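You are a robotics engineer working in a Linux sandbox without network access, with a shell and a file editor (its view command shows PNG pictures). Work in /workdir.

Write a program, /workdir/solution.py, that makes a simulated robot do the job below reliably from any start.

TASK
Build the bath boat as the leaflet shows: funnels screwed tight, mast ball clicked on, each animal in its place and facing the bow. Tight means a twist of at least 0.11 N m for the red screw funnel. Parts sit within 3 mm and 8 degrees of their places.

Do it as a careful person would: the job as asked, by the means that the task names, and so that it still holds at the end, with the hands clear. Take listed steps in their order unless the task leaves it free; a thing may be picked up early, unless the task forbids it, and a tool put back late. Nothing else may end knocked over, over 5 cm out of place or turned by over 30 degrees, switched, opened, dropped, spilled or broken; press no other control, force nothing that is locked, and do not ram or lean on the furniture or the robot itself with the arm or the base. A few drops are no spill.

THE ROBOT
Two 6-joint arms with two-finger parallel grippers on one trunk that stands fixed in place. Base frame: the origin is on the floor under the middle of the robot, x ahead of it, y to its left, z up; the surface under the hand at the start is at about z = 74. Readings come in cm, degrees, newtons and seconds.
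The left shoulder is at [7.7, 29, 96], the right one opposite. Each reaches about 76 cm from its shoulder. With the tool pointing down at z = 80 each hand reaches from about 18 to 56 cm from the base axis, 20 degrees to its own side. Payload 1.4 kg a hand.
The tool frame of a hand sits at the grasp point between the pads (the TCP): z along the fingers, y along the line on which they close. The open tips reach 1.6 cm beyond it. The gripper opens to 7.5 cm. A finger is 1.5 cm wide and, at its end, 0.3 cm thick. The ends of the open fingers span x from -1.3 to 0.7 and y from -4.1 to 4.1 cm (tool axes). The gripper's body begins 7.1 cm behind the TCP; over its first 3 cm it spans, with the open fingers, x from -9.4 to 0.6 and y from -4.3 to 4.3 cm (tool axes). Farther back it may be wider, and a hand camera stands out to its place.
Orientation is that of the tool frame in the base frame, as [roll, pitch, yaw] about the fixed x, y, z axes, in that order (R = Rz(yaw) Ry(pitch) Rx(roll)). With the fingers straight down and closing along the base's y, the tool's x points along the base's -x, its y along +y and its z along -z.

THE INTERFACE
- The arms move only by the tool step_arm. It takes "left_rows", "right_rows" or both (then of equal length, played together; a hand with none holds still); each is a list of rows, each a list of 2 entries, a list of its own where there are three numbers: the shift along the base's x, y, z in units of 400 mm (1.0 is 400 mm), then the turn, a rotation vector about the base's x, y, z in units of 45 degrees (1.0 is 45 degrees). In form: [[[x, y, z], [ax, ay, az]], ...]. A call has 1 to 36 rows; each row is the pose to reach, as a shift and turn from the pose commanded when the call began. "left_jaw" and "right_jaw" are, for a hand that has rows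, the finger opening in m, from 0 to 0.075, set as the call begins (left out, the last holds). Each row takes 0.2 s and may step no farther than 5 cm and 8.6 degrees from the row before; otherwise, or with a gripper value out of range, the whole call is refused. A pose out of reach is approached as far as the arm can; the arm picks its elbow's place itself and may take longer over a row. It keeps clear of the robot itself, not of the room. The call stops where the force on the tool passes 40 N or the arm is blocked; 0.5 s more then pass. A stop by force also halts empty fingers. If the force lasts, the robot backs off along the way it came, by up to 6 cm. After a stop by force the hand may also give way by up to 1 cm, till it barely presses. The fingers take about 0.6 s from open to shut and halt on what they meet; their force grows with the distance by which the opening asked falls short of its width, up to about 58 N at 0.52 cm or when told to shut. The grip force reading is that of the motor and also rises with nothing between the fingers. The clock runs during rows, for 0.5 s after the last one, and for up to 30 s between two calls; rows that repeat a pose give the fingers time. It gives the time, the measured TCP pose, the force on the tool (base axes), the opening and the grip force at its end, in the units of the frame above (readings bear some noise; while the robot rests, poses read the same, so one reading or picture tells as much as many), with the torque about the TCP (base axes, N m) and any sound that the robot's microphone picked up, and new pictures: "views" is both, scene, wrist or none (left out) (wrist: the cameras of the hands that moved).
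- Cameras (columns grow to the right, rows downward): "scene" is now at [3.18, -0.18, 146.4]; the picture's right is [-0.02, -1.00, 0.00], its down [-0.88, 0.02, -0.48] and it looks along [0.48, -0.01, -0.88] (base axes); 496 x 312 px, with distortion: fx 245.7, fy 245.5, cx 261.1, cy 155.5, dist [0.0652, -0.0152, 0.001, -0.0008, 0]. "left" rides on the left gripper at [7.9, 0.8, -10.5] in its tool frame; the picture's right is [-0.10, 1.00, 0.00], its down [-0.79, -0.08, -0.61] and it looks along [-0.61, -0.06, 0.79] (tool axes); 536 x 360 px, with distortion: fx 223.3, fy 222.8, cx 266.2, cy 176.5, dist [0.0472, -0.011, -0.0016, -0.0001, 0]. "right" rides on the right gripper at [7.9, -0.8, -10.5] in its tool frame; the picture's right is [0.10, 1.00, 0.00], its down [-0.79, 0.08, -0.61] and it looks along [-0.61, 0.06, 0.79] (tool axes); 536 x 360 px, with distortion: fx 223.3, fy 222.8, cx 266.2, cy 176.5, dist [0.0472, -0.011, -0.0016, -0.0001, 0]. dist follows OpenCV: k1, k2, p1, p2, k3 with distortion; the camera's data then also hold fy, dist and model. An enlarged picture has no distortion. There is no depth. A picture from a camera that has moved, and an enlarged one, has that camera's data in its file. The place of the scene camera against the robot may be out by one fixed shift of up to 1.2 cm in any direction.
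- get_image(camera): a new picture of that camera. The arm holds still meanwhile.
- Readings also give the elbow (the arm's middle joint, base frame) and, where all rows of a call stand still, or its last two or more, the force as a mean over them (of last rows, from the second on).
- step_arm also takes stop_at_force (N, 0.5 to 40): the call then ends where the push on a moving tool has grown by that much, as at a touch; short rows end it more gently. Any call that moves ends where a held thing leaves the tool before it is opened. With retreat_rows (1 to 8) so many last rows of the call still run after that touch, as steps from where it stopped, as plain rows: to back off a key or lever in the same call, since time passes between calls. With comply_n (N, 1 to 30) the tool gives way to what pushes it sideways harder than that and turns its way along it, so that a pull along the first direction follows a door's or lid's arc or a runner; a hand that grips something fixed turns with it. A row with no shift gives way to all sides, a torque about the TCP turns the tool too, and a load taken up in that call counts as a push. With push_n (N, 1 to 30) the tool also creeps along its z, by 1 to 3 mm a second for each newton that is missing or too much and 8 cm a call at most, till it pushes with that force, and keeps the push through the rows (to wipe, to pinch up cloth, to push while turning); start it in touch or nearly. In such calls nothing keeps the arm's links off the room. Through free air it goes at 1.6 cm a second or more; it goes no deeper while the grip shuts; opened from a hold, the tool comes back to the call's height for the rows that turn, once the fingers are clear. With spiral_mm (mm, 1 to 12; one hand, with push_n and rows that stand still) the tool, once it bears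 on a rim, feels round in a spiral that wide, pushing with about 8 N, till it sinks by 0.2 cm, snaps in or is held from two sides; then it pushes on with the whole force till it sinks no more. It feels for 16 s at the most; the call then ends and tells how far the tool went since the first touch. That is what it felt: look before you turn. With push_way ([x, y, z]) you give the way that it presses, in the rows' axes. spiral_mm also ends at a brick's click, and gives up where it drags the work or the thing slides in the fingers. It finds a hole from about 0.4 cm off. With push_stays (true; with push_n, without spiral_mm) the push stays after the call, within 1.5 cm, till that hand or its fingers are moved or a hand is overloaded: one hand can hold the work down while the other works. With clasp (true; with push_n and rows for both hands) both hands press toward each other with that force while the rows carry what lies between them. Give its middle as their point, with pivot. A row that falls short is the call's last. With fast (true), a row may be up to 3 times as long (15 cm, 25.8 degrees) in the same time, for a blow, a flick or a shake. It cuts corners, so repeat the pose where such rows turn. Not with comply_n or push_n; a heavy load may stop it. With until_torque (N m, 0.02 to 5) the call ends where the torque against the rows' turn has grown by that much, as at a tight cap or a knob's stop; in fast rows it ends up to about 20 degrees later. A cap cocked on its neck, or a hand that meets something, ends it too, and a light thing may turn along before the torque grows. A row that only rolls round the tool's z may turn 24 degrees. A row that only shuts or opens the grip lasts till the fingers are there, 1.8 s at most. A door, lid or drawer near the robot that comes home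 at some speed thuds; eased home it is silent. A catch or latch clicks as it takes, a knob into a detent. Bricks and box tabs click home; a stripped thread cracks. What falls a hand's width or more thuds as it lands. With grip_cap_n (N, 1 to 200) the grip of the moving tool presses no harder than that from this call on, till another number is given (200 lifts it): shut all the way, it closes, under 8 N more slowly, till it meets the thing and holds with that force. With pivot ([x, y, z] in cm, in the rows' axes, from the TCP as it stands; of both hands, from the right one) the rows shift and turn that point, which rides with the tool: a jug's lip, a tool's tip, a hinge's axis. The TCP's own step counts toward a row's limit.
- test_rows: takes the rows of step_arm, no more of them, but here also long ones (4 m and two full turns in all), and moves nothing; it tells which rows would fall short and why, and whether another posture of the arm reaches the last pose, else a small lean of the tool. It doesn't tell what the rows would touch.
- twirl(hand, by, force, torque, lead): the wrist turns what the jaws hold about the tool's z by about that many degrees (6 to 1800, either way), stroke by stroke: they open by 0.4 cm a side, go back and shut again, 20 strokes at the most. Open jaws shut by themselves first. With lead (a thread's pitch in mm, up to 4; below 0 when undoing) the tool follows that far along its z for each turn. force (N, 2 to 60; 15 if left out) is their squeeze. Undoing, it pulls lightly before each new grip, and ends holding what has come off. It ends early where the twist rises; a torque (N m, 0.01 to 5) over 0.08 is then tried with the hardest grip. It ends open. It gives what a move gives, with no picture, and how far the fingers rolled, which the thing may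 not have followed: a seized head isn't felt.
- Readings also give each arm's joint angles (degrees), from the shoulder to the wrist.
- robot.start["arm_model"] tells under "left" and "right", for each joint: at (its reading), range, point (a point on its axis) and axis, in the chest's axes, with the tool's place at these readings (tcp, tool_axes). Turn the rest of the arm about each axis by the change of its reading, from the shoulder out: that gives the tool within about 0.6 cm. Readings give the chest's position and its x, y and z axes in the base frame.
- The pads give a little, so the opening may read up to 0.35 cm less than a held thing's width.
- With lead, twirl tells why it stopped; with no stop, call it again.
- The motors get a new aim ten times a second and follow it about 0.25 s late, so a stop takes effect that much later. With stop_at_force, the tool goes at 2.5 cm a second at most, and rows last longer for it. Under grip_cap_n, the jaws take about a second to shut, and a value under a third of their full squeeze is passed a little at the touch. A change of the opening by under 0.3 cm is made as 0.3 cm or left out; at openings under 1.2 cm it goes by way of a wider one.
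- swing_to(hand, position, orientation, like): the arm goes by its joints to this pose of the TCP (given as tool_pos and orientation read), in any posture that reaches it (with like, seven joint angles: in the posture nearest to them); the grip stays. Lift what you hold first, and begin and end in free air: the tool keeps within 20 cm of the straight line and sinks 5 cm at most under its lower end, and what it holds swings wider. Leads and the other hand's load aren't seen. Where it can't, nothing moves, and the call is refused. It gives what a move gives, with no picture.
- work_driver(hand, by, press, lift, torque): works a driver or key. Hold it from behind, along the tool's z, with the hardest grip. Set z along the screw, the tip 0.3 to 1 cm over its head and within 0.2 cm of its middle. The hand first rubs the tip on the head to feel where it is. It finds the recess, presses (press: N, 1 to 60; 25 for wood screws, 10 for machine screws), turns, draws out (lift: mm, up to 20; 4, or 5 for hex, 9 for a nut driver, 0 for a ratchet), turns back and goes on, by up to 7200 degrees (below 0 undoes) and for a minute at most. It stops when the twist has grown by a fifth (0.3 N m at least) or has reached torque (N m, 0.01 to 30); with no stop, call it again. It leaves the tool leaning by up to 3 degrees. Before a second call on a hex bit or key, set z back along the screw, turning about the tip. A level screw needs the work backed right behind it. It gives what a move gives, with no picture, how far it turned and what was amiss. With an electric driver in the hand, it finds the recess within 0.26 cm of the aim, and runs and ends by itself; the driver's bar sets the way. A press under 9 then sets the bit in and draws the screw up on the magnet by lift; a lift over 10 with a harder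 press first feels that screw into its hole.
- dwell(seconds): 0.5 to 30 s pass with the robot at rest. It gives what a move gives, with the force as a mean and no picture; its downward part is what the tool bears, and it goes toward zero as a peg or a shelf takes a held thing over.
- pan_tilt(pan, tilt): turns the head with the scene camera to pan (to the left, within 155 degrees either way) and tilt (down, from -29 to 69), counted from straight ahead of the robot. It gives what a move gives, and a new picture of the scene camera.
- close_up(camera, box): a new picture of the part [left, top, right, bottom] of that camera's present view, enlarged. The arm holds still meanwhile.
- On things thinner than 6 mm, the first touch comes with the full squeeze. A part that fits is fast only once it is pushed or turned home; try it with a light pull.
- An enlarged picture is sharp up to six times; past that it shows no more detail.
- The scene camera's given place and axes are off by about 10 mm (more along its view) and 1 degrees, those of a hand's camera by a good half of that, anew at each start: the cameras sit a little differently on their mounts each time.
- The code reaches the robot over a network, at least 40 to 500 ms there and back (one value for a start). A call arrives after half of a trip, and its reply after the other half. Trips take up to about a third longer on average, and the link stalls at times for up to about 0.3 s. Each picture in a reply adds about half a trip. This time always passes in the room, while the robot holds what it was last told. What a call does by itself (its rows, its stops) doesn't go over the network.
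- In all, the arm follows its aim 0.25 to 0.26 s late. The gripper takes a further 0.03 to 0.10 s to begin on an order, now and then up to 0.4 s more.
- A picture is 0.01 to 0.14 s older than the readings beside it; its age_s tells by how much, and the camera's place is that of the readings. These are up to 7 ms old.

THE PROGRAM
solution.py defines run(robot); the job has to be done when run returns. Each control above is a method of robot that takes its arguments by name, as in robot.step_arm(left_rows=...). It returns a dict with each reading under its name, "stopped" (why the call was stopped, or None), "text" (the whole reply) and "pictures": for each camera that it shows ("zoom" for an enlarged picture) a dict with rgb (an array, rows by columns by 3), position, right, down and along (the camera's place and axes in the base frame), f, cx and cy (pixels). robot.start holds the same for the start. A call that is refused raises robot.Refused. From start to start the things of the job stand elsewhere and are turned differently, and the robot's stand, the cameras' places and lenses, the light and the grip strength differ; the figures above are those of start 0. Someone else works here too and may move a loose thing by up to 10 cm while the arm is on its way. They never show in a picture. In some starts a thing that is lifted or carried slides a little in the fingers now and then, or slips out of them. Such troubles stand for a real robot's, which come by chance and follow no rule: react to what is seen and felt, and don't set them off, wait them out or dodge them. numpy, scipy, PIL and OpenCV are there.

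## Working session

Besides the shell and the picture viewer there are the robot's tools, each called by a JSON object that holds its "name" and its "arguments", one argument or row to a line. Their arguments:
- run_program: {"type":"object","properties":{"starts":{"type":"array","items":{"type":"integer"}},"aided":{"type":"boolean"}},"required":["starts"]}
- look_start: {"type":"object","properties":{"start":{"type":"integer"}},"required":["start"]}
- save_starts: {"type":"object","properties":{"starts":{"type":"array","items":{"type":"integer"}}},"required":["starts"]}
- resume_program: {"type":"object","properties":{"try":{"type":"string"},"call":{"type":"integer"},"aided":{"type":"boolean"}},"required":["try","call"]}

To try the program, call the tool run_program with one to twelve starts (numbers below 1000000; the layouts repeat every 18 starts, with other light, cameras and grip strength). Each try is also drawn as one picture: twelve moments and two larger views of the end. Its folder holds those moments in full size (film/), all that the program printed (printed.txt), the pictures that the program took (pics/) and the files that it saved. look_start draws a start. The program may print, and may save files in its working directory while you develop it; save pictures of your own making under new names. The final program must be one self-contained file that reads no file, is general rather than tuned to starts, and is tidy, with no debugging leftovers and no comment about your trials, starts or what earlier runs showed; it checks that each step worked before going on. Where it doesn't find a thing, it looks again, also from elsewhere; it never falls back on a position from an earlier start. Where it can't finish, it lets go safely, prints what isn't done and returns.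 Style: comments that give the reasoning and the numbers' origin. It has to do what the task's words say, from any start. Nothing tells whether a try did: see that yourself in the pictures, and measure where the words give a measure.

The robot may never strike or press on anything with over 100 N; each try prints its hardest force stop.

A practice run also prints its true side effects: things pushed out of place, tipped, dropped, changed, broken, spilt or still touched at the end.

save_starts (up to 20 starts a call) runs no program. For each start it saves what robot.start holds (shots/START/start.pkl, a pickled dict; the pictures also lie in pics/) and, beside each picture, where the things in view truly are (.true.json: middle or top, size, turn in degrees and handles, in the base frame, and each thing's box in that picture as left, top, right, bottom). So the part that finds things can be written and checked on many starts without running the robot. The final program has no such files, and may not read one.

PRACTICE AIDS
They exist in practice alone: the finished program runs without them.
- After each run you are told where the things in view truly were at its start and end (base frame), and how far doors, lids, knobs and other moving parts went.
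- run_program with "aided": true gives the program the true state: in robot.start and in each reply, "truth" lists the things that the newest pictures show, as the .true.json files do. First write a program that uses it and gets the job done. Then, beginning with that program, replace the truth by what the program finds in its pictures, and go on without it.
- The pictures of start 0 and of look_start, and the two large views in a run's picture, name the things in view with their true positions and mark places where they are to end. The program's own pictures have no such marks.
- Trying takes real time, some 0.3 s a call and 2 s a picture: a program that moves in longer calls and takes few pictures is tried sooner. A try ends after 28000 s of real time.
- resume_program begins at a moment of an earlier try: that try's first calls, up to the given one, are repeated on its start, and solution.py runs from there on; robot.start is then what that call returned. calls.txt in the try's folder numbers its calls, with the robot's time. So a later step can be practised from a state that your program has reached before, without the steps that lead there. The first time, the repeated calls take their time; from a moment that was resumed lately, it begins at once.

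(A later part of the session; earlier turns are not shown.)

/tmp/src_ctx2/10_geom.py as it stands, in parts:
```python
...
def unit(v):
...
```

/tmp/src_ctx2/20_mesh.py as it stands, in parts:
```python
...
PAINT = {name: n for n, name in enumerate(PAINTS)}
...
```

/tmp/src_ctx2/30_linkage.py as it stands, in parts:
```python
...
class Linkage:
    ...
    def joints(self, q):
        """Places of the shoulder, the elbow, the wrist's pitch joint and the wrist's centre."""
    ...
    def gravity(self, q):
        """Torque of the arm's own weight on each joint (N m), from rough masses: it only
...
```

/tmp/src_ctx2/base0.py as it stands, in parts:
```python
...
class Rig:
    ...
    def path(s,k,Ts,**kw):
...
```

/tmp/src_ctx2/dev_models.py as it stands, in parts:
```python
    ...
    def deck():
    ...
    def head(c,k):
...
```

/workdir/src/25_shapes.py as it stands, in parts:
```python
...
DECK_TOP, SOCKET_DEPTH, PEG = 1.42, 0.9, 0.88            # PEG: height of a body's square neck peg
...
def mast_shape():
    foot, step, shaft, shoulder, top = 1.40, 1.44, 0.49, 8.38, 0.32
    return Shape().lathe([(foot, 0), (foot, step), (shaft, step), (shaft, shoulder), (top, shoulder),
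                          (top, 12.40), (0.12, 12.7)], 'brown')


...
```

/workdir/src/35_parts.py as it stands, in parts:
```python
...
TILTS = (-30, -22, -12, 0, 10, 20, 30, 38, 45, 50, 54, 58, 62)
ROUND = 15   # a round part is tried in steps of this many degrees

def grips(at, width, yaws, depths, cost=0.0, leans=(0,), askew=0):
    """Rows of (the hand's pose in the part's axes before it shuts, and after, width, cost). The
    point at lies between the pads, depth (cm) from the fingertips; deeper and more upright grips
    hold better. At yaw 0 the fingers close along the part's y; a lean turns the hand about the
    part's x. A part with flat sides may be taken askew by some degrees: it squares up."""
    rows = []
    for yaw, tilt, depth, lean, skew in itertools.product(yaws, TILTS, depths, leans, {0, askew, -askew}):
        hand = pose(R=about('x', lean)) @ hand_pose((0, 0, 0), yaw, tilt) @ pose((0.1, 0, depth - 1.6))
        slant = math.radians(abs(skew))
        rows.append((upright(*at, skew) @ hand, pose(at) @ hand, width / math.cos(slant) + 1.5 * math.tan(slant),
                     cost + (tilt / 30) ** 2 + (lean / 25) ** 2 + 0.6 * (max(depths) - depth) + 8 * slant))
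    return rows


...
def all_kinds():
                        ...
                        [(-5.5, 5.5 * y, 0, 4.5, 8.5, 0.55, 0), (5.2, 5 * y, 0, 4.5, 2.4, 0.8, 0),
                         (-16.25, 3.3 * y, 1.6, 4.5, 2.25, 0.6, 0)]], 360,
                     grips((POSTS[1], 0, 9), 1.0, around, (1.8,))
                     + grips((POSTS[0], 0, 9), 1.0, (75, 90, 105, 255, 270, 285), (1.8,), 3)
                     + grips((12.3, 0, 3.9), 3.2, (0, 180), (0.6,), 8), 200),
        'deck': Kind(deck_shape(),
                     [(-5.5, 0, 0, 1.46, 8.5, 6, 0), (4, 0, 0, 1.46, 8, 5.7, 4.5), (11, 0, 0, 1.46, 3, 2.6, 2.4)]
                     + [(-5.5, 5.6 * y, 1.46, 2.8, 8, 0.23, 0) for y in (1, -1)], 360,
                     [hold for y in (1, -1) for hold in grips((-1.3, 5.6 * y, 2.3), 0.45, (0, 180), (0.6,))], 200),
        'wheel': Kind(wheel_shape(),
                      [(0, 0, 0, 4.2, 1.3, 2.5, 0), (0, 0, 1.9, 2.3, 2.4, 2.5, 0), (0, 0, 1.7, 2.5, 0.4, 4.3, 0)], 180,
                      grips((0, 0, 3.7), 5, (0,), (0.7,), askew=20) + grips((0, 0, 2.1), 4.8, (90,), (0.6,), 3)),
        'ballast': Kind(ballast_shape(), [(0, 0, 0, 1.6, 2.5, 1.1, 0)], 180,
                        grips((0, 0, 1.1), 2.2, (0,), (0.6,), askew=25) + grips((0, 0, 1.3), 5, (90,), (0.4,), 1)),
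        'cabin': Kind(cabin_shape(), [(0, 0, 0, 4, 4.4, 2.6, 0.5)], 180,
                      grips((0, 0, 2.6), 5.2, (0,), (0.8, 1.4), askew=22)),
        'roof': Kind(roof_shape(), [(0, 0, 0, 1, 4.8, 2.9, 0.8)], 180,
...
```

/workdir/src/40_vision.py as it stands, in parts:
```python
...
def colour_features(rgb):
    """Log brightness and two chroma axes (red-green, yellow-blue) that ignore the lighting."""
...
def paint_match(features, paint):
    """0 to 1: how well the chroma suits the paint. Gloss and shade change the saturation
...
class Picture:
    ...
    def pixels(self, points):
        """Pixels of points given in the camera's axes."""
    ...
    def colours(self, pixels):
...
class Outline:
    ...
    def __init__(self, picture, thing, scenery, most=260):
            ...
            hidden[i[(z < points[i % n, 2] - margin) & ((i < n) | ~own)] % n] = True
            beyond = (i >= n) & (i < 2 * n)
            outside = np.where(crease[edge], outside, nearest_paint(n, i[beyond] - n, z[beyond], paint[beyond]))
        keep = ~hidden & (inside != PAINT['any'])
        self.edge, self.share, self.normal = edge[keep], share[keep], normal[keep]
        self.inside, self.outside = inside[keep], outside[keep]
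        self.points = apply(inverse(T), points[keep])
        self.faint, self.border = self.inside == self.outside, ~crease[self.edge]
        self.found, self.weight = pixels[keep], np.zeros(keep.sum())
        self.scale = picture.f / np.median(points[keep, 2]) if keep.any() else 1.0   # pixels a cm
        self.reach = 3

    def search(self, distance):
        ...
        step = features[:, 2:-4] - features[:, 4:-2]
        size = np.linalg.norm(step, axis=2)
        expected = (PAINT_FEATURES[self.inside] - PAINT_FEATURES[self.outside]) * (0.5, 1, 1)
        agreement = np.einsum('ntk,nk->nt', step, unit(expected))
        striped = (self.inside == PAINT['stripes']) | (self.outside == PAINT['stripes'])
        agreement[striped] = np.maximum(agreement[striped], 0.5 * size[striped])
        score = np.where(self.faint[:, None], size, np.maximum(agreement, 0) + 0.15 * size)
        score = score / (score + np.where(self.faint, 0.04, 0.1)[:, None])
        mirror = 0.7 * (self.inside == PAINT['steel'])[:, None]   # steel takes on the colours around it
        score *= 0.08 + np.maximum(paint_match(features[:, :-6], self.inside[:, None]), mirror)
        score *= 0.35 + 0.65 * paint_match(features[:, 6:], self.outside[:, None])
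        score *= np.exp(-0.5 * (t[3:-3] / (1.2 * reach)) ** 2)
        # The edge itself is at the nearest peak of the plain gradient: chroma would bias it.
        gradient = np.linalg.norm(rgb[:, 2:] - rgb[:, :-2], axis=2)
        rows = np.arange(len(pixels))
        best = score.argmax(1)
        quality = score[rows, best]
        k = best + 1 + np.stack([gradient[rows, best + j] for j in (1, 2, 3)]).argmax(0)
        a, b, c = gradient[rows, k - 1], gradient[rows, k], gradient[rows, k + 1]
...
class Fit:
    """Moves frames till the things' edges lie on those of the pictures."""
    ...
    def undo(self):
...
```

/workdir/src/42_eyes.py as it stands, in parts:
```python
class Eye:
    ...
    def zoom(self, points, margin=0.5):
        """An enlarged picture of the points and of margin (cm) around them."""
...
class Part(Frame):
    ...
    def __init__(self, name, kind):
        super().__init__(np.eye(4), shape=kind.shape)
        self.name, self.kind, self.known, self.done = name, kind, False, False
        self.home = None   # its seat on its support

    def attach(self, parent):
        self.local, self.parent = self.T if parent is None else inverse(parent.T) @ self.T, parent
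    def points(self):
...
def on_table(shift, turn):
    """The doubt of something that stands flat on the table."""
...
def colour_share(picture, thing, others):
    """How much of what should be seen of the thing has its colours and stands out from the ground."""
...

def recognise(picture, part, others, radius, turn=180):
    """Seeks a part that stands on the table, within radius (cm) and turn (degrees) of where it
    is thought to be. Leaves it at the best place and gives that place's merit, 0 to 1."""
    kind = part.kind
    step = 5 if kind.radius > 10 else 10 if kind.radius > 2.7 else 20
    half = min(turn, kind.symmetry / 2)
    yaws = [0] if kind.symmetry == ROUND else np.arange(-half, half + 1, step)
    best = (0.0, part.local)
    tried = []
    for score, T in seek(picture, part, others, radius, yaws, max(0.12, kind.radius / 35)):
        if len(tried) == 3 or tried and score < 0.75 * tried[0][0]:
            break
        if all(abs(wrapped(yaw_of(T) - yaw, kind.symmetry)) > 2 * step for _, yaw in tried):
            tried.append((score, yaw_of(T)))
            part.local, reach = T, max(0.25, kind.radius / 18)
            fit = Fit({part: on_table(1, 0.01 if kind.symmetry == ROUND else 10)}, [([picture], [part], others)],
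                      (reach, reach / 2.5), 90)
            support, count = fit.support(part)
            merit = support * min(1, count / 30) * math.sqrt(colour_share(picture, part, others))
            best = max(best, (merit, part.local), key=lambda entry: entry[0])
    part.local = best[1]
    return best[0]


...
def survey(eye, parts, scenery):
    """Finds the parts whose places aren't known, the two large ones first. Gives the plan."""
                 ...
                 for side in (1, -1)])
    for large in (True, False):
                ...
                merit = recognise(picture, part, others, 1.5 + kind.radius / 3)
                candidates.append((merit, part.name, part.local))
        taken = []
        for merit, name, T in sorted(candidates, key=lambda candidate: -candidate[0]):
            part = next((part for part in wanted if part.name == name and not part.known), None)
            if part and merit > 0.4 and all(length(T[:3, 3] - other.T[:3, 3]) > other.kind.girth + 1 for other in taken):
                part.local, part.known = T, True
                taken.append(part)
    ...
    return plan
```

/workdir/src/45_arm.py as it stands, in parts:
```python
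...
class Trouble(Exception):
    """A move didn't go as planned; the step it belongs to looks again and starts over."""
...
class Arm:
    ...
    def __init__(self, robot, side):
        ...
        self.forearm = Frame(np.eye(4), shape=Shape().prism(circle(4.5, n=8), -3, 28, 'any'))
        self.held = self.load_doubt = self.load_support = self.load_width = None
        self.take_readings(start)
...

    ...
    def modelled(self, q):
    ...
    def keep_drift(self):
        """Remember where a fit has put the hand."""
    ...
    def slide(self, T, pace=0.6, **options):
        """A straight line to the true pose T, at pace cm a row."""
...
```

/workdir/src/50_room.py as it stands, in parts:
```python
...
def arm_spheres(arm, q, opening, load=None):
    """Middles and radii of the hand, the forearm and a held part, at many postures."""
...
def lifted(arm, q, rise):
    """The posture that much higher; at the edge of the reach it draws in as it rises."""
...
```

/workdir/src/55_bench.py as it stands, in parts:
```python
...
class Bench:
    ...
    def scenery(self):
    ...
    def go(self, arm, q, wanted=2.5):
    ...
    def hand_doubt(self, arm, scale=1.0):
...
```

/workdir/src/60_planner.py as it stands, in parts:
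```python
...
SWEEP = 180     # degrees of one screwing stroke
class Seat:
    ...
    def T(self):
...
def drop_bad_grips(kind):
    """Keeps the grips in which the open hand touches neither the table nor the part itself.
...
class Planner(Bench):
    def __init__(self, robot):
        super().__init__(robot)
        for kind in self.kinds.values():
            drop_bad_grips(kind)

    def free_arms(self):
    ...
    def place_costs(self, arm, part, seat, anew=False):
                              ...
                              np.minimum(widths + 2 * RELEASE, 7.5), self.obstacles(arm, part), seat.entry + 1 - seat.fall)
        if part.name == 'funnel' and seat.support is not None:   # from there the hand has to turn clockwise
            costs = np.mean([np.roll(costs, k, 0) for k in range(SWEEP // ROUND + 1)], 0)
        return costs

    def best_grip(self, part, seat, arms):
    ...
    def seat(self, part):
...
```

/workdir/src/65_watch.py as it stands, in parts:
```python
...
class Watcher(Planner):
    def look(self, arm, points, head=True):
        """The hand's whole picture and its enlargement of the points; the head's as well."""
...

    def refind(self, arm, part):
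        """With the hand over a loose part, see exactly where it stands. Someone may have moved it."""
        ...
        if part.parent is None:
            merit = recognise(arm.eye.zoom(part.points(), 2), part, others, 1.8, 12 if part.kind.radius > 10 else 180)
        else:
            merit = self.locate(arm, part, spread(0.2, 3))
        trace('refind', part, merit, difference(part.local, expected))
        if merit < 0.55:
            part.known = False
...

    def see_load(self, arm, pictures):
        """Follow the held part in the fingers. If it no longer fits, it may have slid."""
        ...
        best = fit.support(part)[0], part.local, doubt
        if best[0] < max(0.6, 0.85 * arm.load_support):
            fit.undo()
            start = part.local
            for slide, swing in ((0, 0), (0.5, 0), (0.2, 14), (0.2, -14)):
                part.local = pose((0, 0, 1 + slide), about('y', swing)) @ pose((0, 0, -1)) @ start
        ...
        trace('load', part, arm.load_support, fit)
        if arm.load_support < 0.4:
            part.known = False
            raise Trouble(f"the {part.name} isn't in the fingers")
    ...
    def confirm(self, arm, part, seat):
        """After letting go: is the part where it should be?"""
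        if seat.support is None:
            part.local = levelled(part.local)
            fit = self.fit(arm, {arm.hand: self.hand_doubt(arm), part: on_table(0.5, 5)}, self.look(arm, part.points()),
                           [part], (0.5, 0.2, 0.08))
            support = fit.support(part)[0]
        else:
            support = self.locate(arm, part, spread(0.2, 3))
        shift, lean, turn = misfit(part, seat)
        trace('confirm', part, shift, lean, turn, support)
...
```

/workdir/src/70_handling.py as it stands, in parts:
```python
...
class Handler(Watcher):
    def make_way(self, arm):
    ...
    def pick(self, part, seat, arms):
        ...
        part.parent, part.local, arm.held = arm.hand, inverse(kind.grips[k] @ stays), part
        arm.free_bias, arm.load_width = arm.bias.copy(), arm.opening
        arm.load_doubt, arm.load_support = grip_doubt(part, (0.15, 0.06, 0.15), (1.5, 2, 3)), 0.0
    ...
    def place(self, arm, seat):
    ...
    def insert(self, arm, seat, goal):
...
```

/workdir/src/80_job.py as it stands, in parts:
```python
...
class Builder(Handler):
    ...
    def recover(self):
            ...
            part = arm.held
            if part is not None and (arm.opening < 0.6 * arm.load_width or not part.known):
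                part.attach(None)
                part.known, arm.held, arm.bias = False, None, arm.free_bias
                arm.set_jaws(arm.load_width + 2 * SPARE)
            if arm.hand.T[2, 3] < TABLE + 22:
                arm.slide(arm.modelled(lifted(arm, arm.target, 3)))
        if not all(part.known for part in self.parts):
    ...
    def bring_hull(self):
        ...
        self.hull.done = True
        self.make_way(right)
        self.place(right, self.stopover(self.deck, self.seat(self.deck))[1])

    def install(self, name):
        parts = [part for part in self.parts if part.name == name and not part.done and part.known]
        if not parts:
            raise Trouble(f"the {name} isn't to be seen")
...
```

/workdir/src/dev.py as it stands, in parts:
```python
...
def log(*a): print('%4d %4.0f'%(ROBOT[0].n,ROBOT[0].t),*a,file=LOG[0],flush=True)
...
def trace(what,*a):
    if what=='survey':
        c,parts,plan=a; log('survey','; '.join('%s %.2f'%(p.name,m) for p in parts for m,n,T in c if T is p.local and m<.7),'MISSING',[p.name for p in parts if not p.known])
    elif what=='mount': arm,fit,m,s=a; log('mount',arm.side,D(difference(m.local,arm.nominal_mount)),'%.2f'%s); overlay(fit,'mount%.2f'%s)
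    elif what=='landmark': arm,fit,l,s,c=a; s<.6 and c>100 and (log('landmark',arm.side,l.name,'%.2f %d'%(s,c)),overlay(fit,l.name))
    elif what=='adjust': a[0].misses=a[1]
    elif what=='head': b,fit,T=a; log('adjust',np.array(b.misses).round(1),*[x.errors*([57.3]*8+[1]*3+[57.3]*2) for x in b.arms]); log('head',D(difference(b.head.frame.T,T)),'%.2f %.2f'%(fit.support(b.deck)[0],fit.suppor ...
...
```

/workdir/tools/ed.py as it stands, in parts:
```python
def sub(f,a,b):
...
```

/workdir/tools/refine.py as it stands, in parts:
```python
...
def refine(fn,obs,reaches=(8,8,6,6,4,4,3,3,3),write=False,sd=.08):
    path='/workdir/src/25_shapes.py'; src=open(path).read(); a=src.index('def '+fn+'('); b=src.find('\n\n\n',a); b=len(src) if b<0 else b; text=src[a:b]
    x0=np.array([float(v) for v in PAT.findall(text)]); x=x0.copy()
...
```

View /workdir/runs/022_start4/film.png

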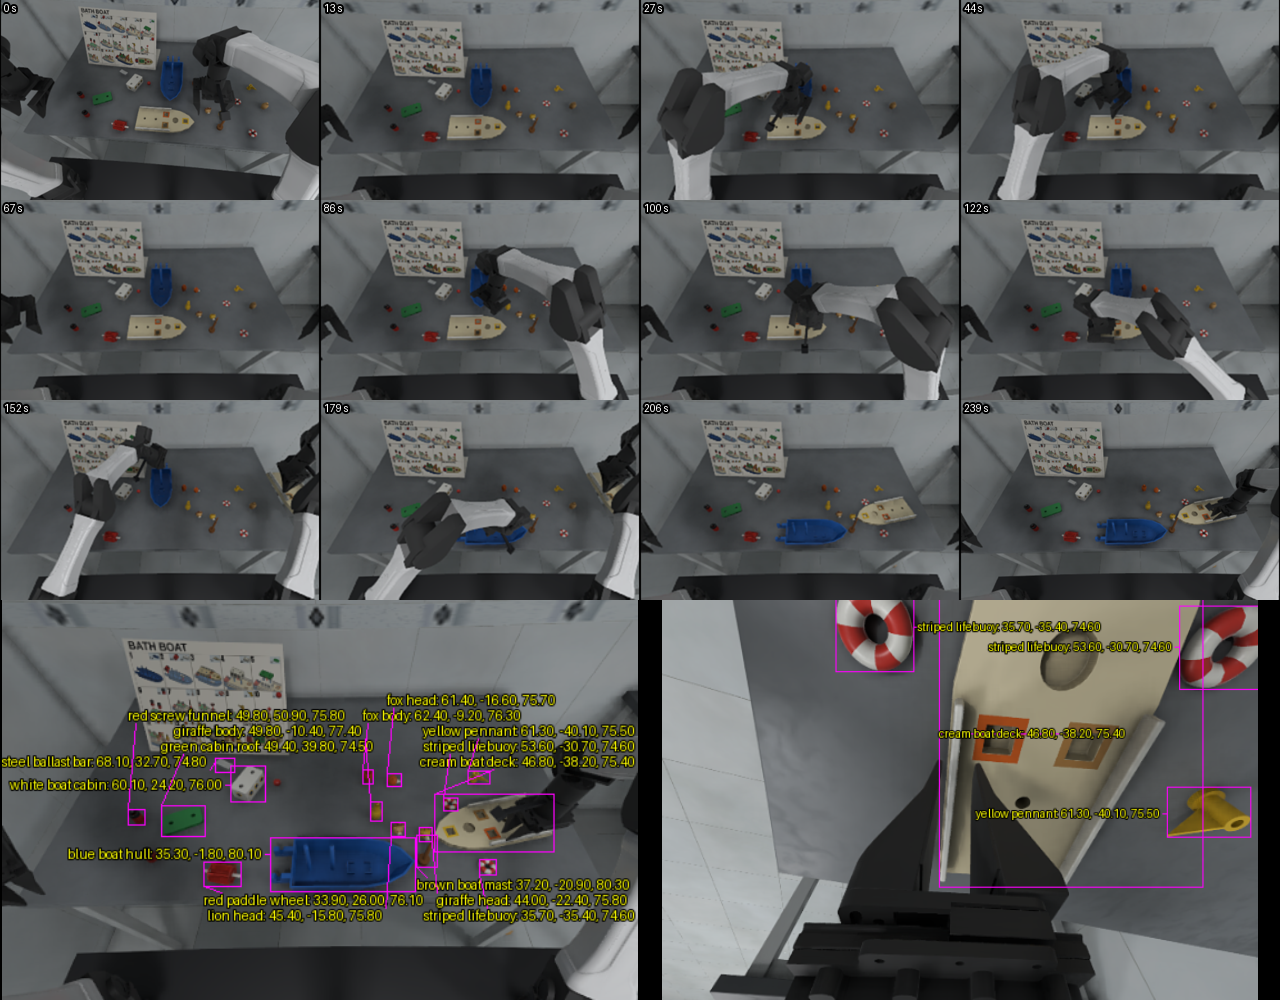

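```bash
cd /workdir; sed -n '/===== 12/,$p' runs/022_start9/log.txt | grep -v "stroke\| load \|File\|^    " | cut -c1-150 | head -75
```

```text
 392  559 ===== 12 pennant
 396  569 refind pennant 0.95 [ 0.3  -0.09 -0.  ] [-0.  -0.  -2.1]
 400  577 grip pennant right 2.65 tilt 30.00 miss [-0.09  0.01 -0.01] width 1.50 1.42 [-13.  69.  33.  67. -26. -62.]
 408  587 measure pennant [-0.09  0.22  5.17] 0.29 0.05 ['0.86', '0.92', '0.92', '0.91'] drift [ 0.03  0.07 -0.04] [ 0.1 -0.   0.1]
 412  589 measure pennant [-0.02  0.13  5.01] 0.18 0.28 ['0.87', '0.92', '0.92', '0.93'] drift [ 0.02  0.05 -0.09] [ 0.1 -0.   0.1]
 413  592 try pennant 0 [-0.02  0.    3.52] 0.31 0.04 entry 4.32 aside [0. 0.] [0. 0.]
 414  595 down pennant [0.27 0.02 0.06] 0.79 0.06
 419  599 locate pennant [ 0.07 -0.02  8.46] y0.2 l0.5 0.93 hull 0.66 [ 35.78 -16.51  74.  ] y-90.0 l0.0
 419  599 confirm pennant [ 0.07 -0.02  0.08] 0.51 0.25 0.93
 419  599 CHECKPOINT 13 call 419
 419  599 ===== 13 ball
 424  613 refind ball 0.87 [-0.21  0.23 -0.  ] [-0. -0.  0.]
 428  620 grip ball left 4.81 tilt 54.00 miss [-0.01 -0.14 -0.07] width 2.15 1.97 [-18.  74.  39.  13.  -2.  -7.]
 431  622 slid? ball 0.36 [ 0.23  0.02 -0.09] [-0.1  4.3  1. ]
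 431  622 slid? ball 0.36 [0.14 0.02 0.08] [-0.1  8.3  1. ]
 431  622 slid? ball 0.36 [ 0.21  0.03 -0.07] [-0.2  9.4  1. ]
 431  622 slid? ball 0.37 [ 0.19  0.03 -0.  ] [-0.1  8.1  1. ]
 431  622 TROUBLE the ball isn't in the fingers
 436  632 survey  MISSING ['ball']
 437  632 survey  MISSING []
 441  642 refind ball 0.81 [-0.14  0.25 -0.  ] [-0. -0.  0.]
 445  649 grip ball left 4.59 tilt 54.00 miss [-0.46 -0.01 -0.04] width 2.15 1.99 [-18.  73.  41.  12.  -2.  -7.]
 448  651 slid? ball 0.43 [0.06 0.01 0.08] [-0.   5.5  1. ]
 448  651 slid? ball 0.41 [ 0.02 -0.01  0.13] [0.3 9.2 0.7]
 448  651 slid? ball 0.40 [0.06 0.   0.06] [-0.6  9.3  0.3]
 448  651 slid? ball 0.45 [ 0.03 -0.    0.12] [-0.1  5.2  0.7]
 453  661 slid? ball 0.55 [-0.    0.03  0.08] [0.1 3.9 1.4]
 453  661 slid? ball 0.57 [-0.04  0.01  0.14] [0.  5.6 0.7]
 453  661 slid? ball 0.57 [-0.02  0.02  0.12] [-0.   4.1  1.2]
 453  661 slid? ball 0.58 [0.   0.01 0.08] [-1.4  5.1 -0.3]
 453  661 measure ball [ 0.07 -0.03  2.03] 3.71 0.00 ['0.57', '0.79', '1.00', '0.00'] drift [-0.05  0.06 -0.14] [ 0.3  0.  -0. ]
 457  664 slid? ball 0.56 [-0.05 -0.01  0.09] [ 0.5  0.5 -0.1]
 457  664 slid? ball 0.55 [-0.07 -0.02  0.1 ] [ 0.1  2.3 -0.8]
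 457  664 slid? ball 0.55 [-0.06 -0.01  0.12] [ 0.1  0.7 -0.5]
 457  664 slid? ball 0.55 [-0.05 -0.02  0.08] [-0.8  1.5 -1.5]
 457  664 measure ball [ 0.2  -0.07  2.16] 0.23 0.00 ['0.56', '0.75', '1.00', '0.00'] drift [-0.04  0.08 -0.15] [ 0.4 -0.  -0. ]
 461  667 slid? ball 0.55 [-0.02 -0.01  0.04] [ 0.   0.  -0.3]
 461  667 slid? ball 0.53 [-0.06 -0.02  0.08] [ 0.1  1.9 -0.8]
 461  667 slid? ball 0.57 [-0.04 -0.01  0.07] [ 0.1  0.2 -0.2]
 461  667 slid? ball 0.57 [-0.02 -0.02  0.03] [-0.7  1.3 -1.3]
 461  667 measure ball [-0.02  0.02  1.76] 0.07 0.00 ['0.54', '0.82', '1.00', '0.00'] drift [-0.09  0.07 -0.15] [ 0.4 -0.  -0.1]
 462  670 try ball 0 [ 0.06 -0.35  1.22] 1.15 0.00 entry 1.20 aside [0. 0.] [0. 0.]
 465  670 slid? ball 0.54 [-0.02 -0.01  0.04] [ 0.4  0.1 -0.5]
 465  670 slid? ball 0.51 [-0.07 -0.02  0.11] [ 0.1 -0.7 -0.7]
 465  670 slid? ball 0.52 [-0.04 -0.01  0.07] [ 0.1  0.4 -0.7]
 465  670 slid? ball 0.52 [-0.05 -0.02  0.08] [-0.1 -0.  -0.8]
 465  670 measure ball [ 0.08 -0.38  1.12] 1.12 0.00 ['0.53', '0.69', '1.00', '0.00'] drift [-0.12  0.08 -0.25] [ 0.6  0.  -0.2]
 466  673 try ball 1 [-0.04  0.19  0.51] 0.15 0.00 entry 1.20 aside [-0.05  0.15] [-0.  0.]
 467  675 try ball 2 [ 0.03 -0.03  0.6 ] 0.28 0.00 entry 1.20 aside [-0.02  0.05] [ 0. -0.]
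 469  677 press 4 [ 0.5 -1.7  3.6] [ 0.01  0.49 -0.11] 1.72 0.00 [0.1 0.1 0.3 1.2 0.3 0.1]
 470  678 press 8 [-0.3  1.3  8. ] [-0.1   0.56 -0.28] 2.02 0.00 [-0.   0.2  0.4  1.3  0.3  0.2]
 471  679 press 12 [ 1.1 -0.8 11.6] [-0.12  0.64 -0.55] 2.39 0.00 [-0.   0.4  0.4  1.4  0.3  0.2]
 472  681   STOPPED stopped in row 3 (left hand): the arm was blocked; the commanded pose is now the measured one
 472  681 TROUBLE the left arm stopped short (stopped in row 3 (left hand): the arm was blocked; the commanded pose is now the measured one)
 478  687 slid? ball 0.53 [ 0.01  0.02 -0.01] [-0.3 -0.4  1.2]
 478  687 slid? ball 0.50 [-0.04  0.01  0.08] [ 0.2 -0.4  1. ]
 478  687 slid? ball 0.50 [-0.01  0.02  0.03] [-0.3 -0.2  1. ]
 478  687 slid? ball 0.48 [-0.01  0.02  0.02] [-0.2 -0.6  1.3]
 478  687 measure ball [-0.26  0.68  1.03] 2.14 0.00 ['0.53', '0.90', '0.96', '0.00'] drift [ 0.    0.02 -0.23] [ 0.3 -0.1  0. ]
 482  690 slid? ball 0.54 [ 0.01 -0.01 -0.03] [ 0.4  1.5 -0.7]
 482  690 slid? ball 0.55 [-0.04 -0.01  0.07] [ 0.2  1.3 -0.6]
 482  690 slid? ball 0.54 [-0.02 -0.01  0.04] [ 0.4  0.6 -0.2]
 482  690 slid? ball 0.52 [-0.01 -0.01  0.01] [ 0.3  1.3 -0.8]
 482  690 measure ball [-0.08 -0.02  1.9 ] 0.50 0.00 ['0.55', '0.73', '1.00', '0.00'] drift [-0.07 -0.03 -0.13] [ 0.3 -0.1 -0.1]
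 483  692 try ball 0 [0.08 0.11 0.61] 0.25 0.00 entry 1.20 aside [0. 0.] [0. 0.]
 484  694 try ball 1 [0.17 0.02 0.71] 0.48 0.00 entry 1.20 aside [-0.04 -0.06] [-0.  0.]
 485  697 try ball 2 [0.07 0.05 0.56] 0.26 0.00 entry 1.20 aside [-0.13 -0.07] [ 0. -0.]
 487  699 press 4 [-0.2  2.4  2.8] [0.04 0.4  0.04] 1.34 0.00 [0.  0.1 0.1 0.9 0.1 0.1]
 488  700 press 8 [ 0.1 -2.   7.8] [ 0.05  0.46 -0.14] 1.48 0.00 [0.1 0.2 0.3 0.8 0.3 0.1]
 489  702   STOPPED stopped in row 3 (left hand): the arm was blocked; the commanded pose is now the measured one
 489  702 TROUBLE the left arm stopped short (stopped in row 3 (left hand): the arm was blocked; the commanded pose is now the measured one)
 495  707 slid? ball 0.57 [-0.02 -0.01  0.03] [ 0.3  0.7 -0.3]
 495  707 slid? ball 0.54 [-0.05 -0.02  0.07] [ 0.2  1.4 -0.8]
 495  707 slid? ball 0.57 [-0.02 -0.01  0.03] [ 0.1  0.1 -0.2]
 495  707 slid? ball 0.57 [ 0.   -0.01 -0.01] [ 0.   1.3 -0.9]
```

```bash
cd /workdir; python tools/v.py runs/022_start9 0453_measure 0465_measure 0478_measure 0431_load;  ls runs/022_start9/pics | tail -5
```

```text
571_left.png
572_zoom.json
572_zoom.png
573_zoom.json
573_zoom.png
```

View /workdir/pics/a.png

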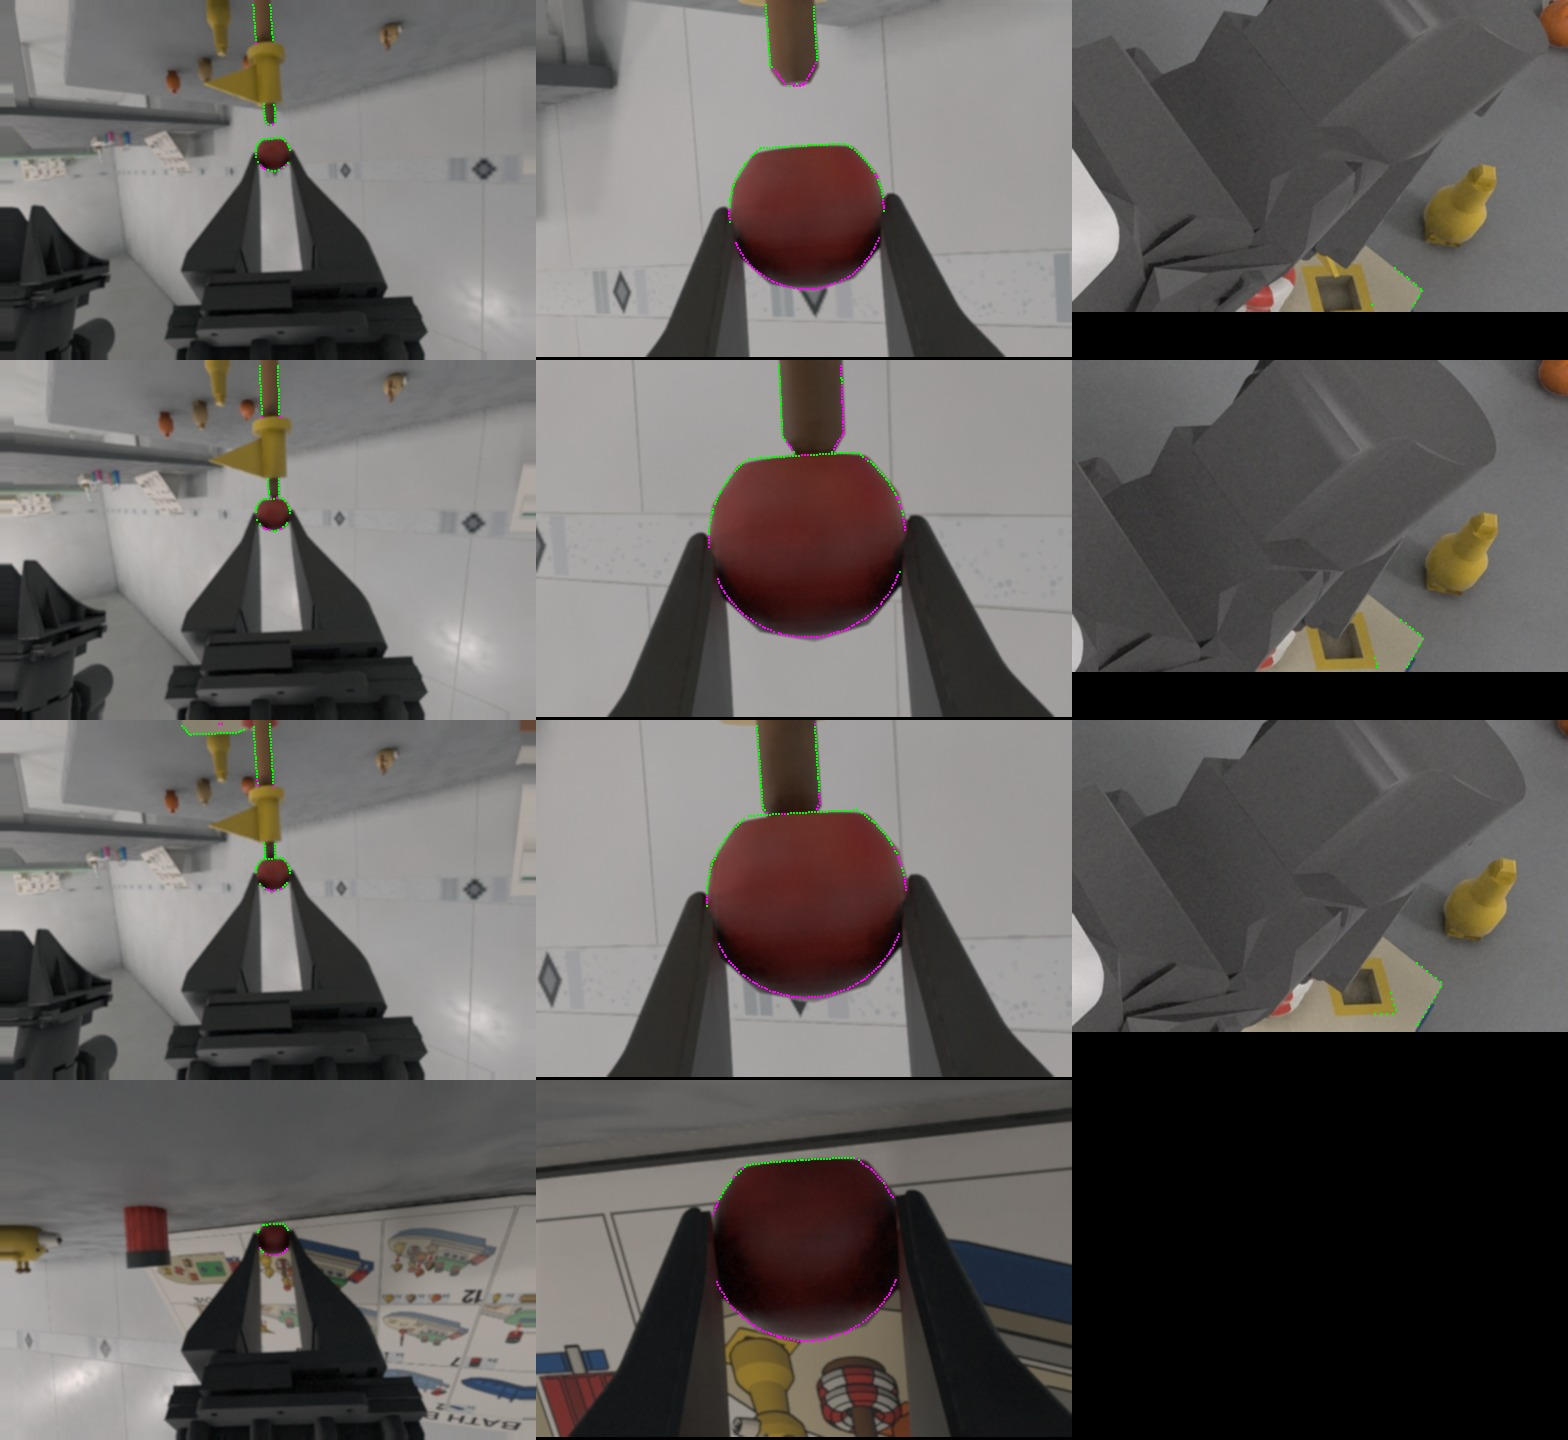

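```bash
cd /workdir; cat > /tmp/e.py <<'E'
import sys; sys.path.insert(0,'tools')
from ed import *
sub('25_shapes.py',"(0.12, 12.7)","(0.16, 12.7)")
sub('35_parts.py',"cost=0.0, leans=(0,), askew=0):","cost=0.0, leans=(0,), askew=0, tilts=TILTS):")
sub('35_parts.py',"itertools.product(yaws, TILTS,","itertools.product(yaws, tilts,")
sub('35_parts.py',"""                     [hold for y in (1, -1) for hold in grips((-1.3, 5.6 * y, 2.3), 0.45, (0, 180), (0.6,))], 200),""",
"""                     # The fingertips go into the two side sockets, near its centre of gravity.
                     grips((0.1, 0, DECK_TOP - 0.28), 3.7, (0, 180), (0.4,), tilts=(-12, 0, 10, 20)), 200),""")
sub('60_planner.py',"""        for kind in self.kinds.values():
            drop_bad_grips(kind)""","""        for kind in self.kinds.values():
            if kind is not self.deck.kind:   # whose blocks leave out the sockets
                drop_bad_grips(kind)""")
sub('60_planner.py',"""        if part.name == 'funnel' and seat.support is not None:   # from there the hand has to turn clockwise
            costs = np.mean([np.roll(costs, k, 0) for k in range(SWEEP // ROUND + 1)], 0)
        return costs
""","""        if seat.support is None:
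            return costs
        if part.name == 'funnel':   # from there the hand has to turn clockwise
            costs = np.mean([np.roll(costs, k, 0) for k in range(SWEEP // ROUND + 1)], 0)
        # A slanting hand sees the seat edge on, and its wrist gives way when it has to press.
        slant = np.degrees(np.arccos(np.clip(-grips[:, 2, 2], -1, 1)))
        return costs + (np.maximum(slant - (10 if part.name == 'ball' else 20), 0) / (4 if part.name == 'ball' else 8)) ** 2
""")
sub('40_vision.py',"""        mirror = 0.7 * (self.inside == PAINT['steel'])[:, None]   # steel takes on the colours around it
        score *= 0.08 + np.maximum(paint_match(features[:, :-6], self.inside[:, None]), mirror)
""","""        # Steel takes on the colours around it, and so does the rim of a glossy, round part.
        deeper = colour_features(self.picture.colours(line[:, 3:-3] - 0.25 * self.scale * self.normal[:, None]))
        mirror = np.where((self.inside == PAINT['steel'])[:, None], 0.7,
                          0.4 * self.round[:, None] * paint_match(deeper, self.inside[:, None]))
        score *= 0.08 + np.maximum(paint_match(features[:, :-6], self.inside[:, None]), mirror)
""")
sub('40_vision.py',"        self.found, self.weight = pixels[keep]","        self.round = ~shape.sharp[self.edge]\n        self.found, self.weight = pixels[keep]")
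# recognise: optional camera doubt
sub('42_eyes.py',"def recognise(picture, part, others, radius, turn=180):","def recognise(picture, part, others, radius, turn=180, camera_doubts=None):")
sub('42_eyes.py',"""            fit = Fit({part: on_table(1, 0.01 if kind.symmetry == ROUND else 10)}, [([picture], [part], others)],
                      (reach, reach / 2.5), 90)
""","""            doubts = {part: on_table(1, 0.01 if kind.symmetry == ROUND else 10), **(camera_doubts or {})}
            fit = Fit(doubts, [([picture], [part], others)], (reach, reach / 2.5), 90)
""")
sub('42_eyes.py',"""            best = max(best, (merit, part.local), key=lambda entry: entry[0])
    part.local = best[1]
""","""            best = max(best, (merit, {frame: frame.local for frame in doubts}), key=lambda entry: entry[0])
            fit.undo()
    for frame, local in best[1].items():
        frame.local = local
""")
sub('42_eyes.py',"best = (0.0, part.local)","best = (0.0, {part: part.local})")
sub('65_watch.py',"""            merit = recognise(arm.eye.zoom(part.points(), 2), part, others, 1.8, 12 if part.kind.radius > 10 else 180)
""","""            merit = recognise(arm.eye.zoom(part.points(), 2), part, others, 1.8, 12 if part.kind.radius > 10 else 180,
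                              {arm.hand: self.hand_doubt(arm, 1.5)} if part.kind.radius > 4.5 else None)
            arm.keep_drift()
""")
sub('65_watch.py',"if merit < 0.55:","if merit < 0.35:")
sub('65_watch.py',"for slide, swing in ((0, 0), (0.5, 0), (0.2, 14), (0.2, -14)):","for slide, swing in ((0, 0), (0.5, 0), (0.2, 14), (0.2, -14), (0.2, 30), (0.2, -30)):\n                if abs(swing) > 20 and best[0] > 0.6:\n                    break")
sub('65_watch.py',"if best[0] < max(0.6, 0.85 * arm.load_support):","if best[0] < (0.85 * arm.load_support or 0.65):")
sub('65_watch.py',"""        if arm.load_support < 0.4:
""","""        if arm.load_support < 0.3:
""")
sub('65_watch.py',"    def refind(self","""    def check_table(self):
        \"\"\"Someone else works here too: are the loose parts that the head sees still in their places?\"\"\"
        blockers = [arm_spheres(arm, arm.q[None], arm.opening, arm.held) for arm in self.arms]
        middles = np.vstack([middles[0] for middles, _ in blockers]
                            + [np.linspace(*arm.linkage.joints(arm.q)[:2], 6) for arm in self.arms])
        radii = np.concatenate([radii for _, radii in blockers] + [[6] * 12]) + 1.5
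        eye = self.head.frame.T[:3, 3]
        loose = [part for part in self.parts if part.known and part.parent is None and not part.done and np.all(
            np.linalg.norm(np.cross(middles - eye, unit(part.T[:3, 3] - eye)), axis=1) > radii + part.kind.girth)]
        for side in (1, -1):
            parts = [part for part in loose if side * part.T[1, 3] >= 0]
            picture = self.head.zoom(np.vstack([part.points() for part in parts]), 3) if parts else None
            for part in parts:
                share = colour_share(picture, part, self.scenery())
                trace('share', part, share, part.share)
                if share < 0.4 * part.share:
                    part.known = False
                part.share = share
        if not all(part.known for part in loose):
            raise Trouble('something has been moved')

    def refind(self""")
sub('42_eyes.py',"        self.home = None   # its seat on its support\n","        self.home = None   # its seat on its support\n        self.share = 0.0   # how well the head last saw its colours where it stands\n")
sub('42_eyes.py',"                candidates.append((merit, part.name, part.local))","                candidates.append((merit, part.name, part.local, colour_share(picture, part, others)))")
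sub('42_eyes.py',"for merit, name, T in sorted(","for merit, name, T, share in sorted(")
sub('42_eyes.py',"part.local, part.known = T, True","part.local, part.known, part.share = T, True, share")
sub('dev.py',"for m,n,T in c if","for m,n,T,_ in c if")
sub('dev.py',"    elif what=='adjust'","    elif what=='share': (a[1]<.6*a[2] or a[1]<.3) and log('share',a[0].name,'%.2f was %.2f'%a[1:])\n    elif what=='adjust'")
sub('80_job.py',"""        parts = [part for part in self.parts if part.name == name and not part.done and part.known]
""","""        self.check_table()
        parts = [part for part in self.parts if part.name == name and not part.done and part.known]
""")
sub('80_job.py',"""        self.make_way(right)
        self.place(right""","""        self.make_way(right)
        self.see_load(right, self.look(right, self.deck.points(), False))
        self.place(right""")
sub('80_job.py',"""            if part is not None and (arm.opening < 0.6 * arm.load_width or not part.known):
                part.attach(None)
""","""            if part is not None and (arm.opening < 0.6 * arm.load_width or not part.known):
                if arm.opening > 0.6 * arm.load_width:   # it holds something it can't make out: back where it was
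                    self.go(arm, lifted(arm, arm.taken_at, 3))
                    arm.slide(arm.modelled(arm.taken_at))
                part.attach(None)
""")
sub('70_handling.py',"arm.free_bias, arm.load_width = arm.bias.copy(), arm.opening","arm.free_bias, arm.load_width, arm.taken_at = arm.bias.copy(), arm.opening, arm.q")
sub('45_arm.py',"self.load_width = None","self.load_width = self.taken_at = None")
E
python /tmp/e.py; tools/go.sh '{"skip":["funnel"]}'; cat tools/t15.py; time python tools/t15.py 2>&1 | cut -c1-250 | tail -20
```

```text
from lib import *
import lib
lib.trace=lambda *a:0
class R: pass
ORDER=['wheel','ballast','deck','cabin','roof','funnel','funnel','mast','buoy','buoy','pennant','ball']+[a+' body' for a in('giraffe','fox','lion')]+[a+' head' for a in('giraffe','fox','lion')]
for n in map(int,sys.argv[1:] or range(18)):
    R.start=pickle.load(open(f'shots/{n}/start.pkl','rb')); B=Planner(R); t0=time.time()
    if n==0: print({k:len(v.grips) for k,v in B.kinds.items()})
    for k,T in map(true_pose,truth(n)):
        p=next((p for p in B.parts if p.name==k and not p.known),None)
        if p: p.local=T; p.known=True
    for a in B.arms: a.q=a.target=a.linkage.backward(hand_pose((22,46*a.sign,98),45*a.sign,15)); a.update_frames()
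    B.first_seen=[B.deck.T]; B.front=min(p.points()[:,0].min() for p in B.parts if p.known); site=B.building_site(); out=['site %s %.0f'%(site.T[:2,3].round(),yaw_of(site.T))]
    def tr(p,seat,arms):
        c,arm,*_=B.best_grip(p,seat,arms)
        if c>8:
            c2,stop=B.stopover(p,seat); out.append('%s %.0f stop %.0f'%(p.name,c,c2))
    c,arm,t,k=B.best_grip(B.deck,None,B.arms[1:]); arm.held=B.deck; B.deck.parent=arm.hand; B.deck.local=inverse(B.deck.kind.grips[k]); arm.opening=.4
    B.deck.known=False; tr(B.hull,site,B.arms[:1]); B.hull.local=site.T; B.hull.done=True; B.deck.known=True
    c,stop=B.stopover(B.deck,B.seat(B.deck)); out.append('deck aside %.1f %s %.0f'%(c,stop.T[:2,3].round(),yaw_of(stop.T)) if stop else 'NO DECK PLACE'); arm.held=None; B.deck.parent=None; B.deck.local=stop.T
    for k in ORDER:
        p=next(p for p in B.parts if p.name==k and not p.done); seat=B.seat(p)
        if p.known: tr(p,seat,B.arms)
        p.local=seat.local; p.parent=seat.support; p.known=p.done=True
    print(n,'; '.join(out),'%.0fs'%(time.time()-t0))
{'hull': 366, 'deck': 8, 'wheel': 51, 'ballast': 44, 'cabin': 50, 'roof': 61, 'funnel': 23, 'mast': 13, 'buoy': 21, 'pennant': 214, 'ball': 22, 'fox body': 183, 'fox head': 550, 'lion body': 183, 'lion head': 924, 'giraffe body': 183, 'giraffe head':
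0 site [34. -2.] -90; deck aside 2.0 [ 56. -12.] 135; fox head inf stop 5 4s
1 site [34. -7.] -90; deck aside 5.8 [ 57. -12.] -45; buoy 21 stop 6; lion body 19 stop 5; lion head 10 stop 3 6s
2 site [34. -4.] -90; deck aside 4.2 [54. -9.] 120; buoy 9 stop 4; lion head inf stop 5 4s
3 site [39. -3.] -90; deck aside 3.8 [53. -6.] 90; wheel 10 stop 8; ballast inf stop 4; buoy 16 stop 5; giraffe head inf stop 4; lion head 10 stop 3 6s
4 site [35. -2.] -90; deck aside 2.3 [ 39. -42.] -90; ballast 11 stop 6; pennant inf stop 2; fox body inf stop 4; fox head inf stop 4 5s
5 site [35.  2.] -96; deck aside 1.4 [ 51. -42.] -165; cabin 11 stop 6; giraffe body 15 stop 4; lion head inf stop 6 5s
6 site [35. -4.] -90; deck aside 1.0 [51. -9.] -90; buoy 14 stop 4; fox body inf stop 7; fox head inf stop 5; lion head 10 stop 3 7s
7 site [34. -2.] -90; deck aside 0.2 [ 40. -42.] 135; buoy 25 stop 7; pennant inf stop 9; giraffe head inf stop 4 5s
8 site [34. -0.] -90; deck aside 1.6 [ 29. -42.] 90; lion head 10 stop 3 4s
9 site [ 34. -16.] -90; deck aside 0.5 [ 53. -15.] -90; buoy 17 stop 6; giraffe head inf stop 3; fox head 8 stop 3 5s
10 site [34. -4.] -90; deck aside 1.2 [ 57. -18.] -60 2s
11 site [35. -3.] -90; deck aside 0.6 [ 50. -12.] -105; fox head inf stop 4; lion head inf stop 7 5s
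12 site [36. -3.] -90; deck aside 3.5 [ 55. -15.] 120; giraffe head 17 stop 2; fox head 10 stop 4; lion head 10 stop 3 6s
13 site [34. -3.] -90; deck aside 0.5 [ 54. -42.] 90; lion body 26 stop 7; lion head 13 stop 4 6s
14 site [37.  5.] -90; deck aside 1.5 [ 42. -42.] 135; cabin 11 stop 3 3s
15 site [36.  2.] -90; deck aside 0.4 [ 51. -42.] 180; buoy 21 stop 6; fox body inf stop 4; fox head 9 stop 5; lion head inf stop 6 6s
16 site [35. -4.] -90; deck aside 1.6 [52. -9.] -90; lion body 9 stop 4; lion head inf stop 4 5s
17 site [34. -3.] -90; deck aside 0.4 [ 51. -15.] -105; fox body inf stop 5; fox head inf stop 14 6s
real	1m37.117s
user	1m36.357s
sys	0m0.552s
```

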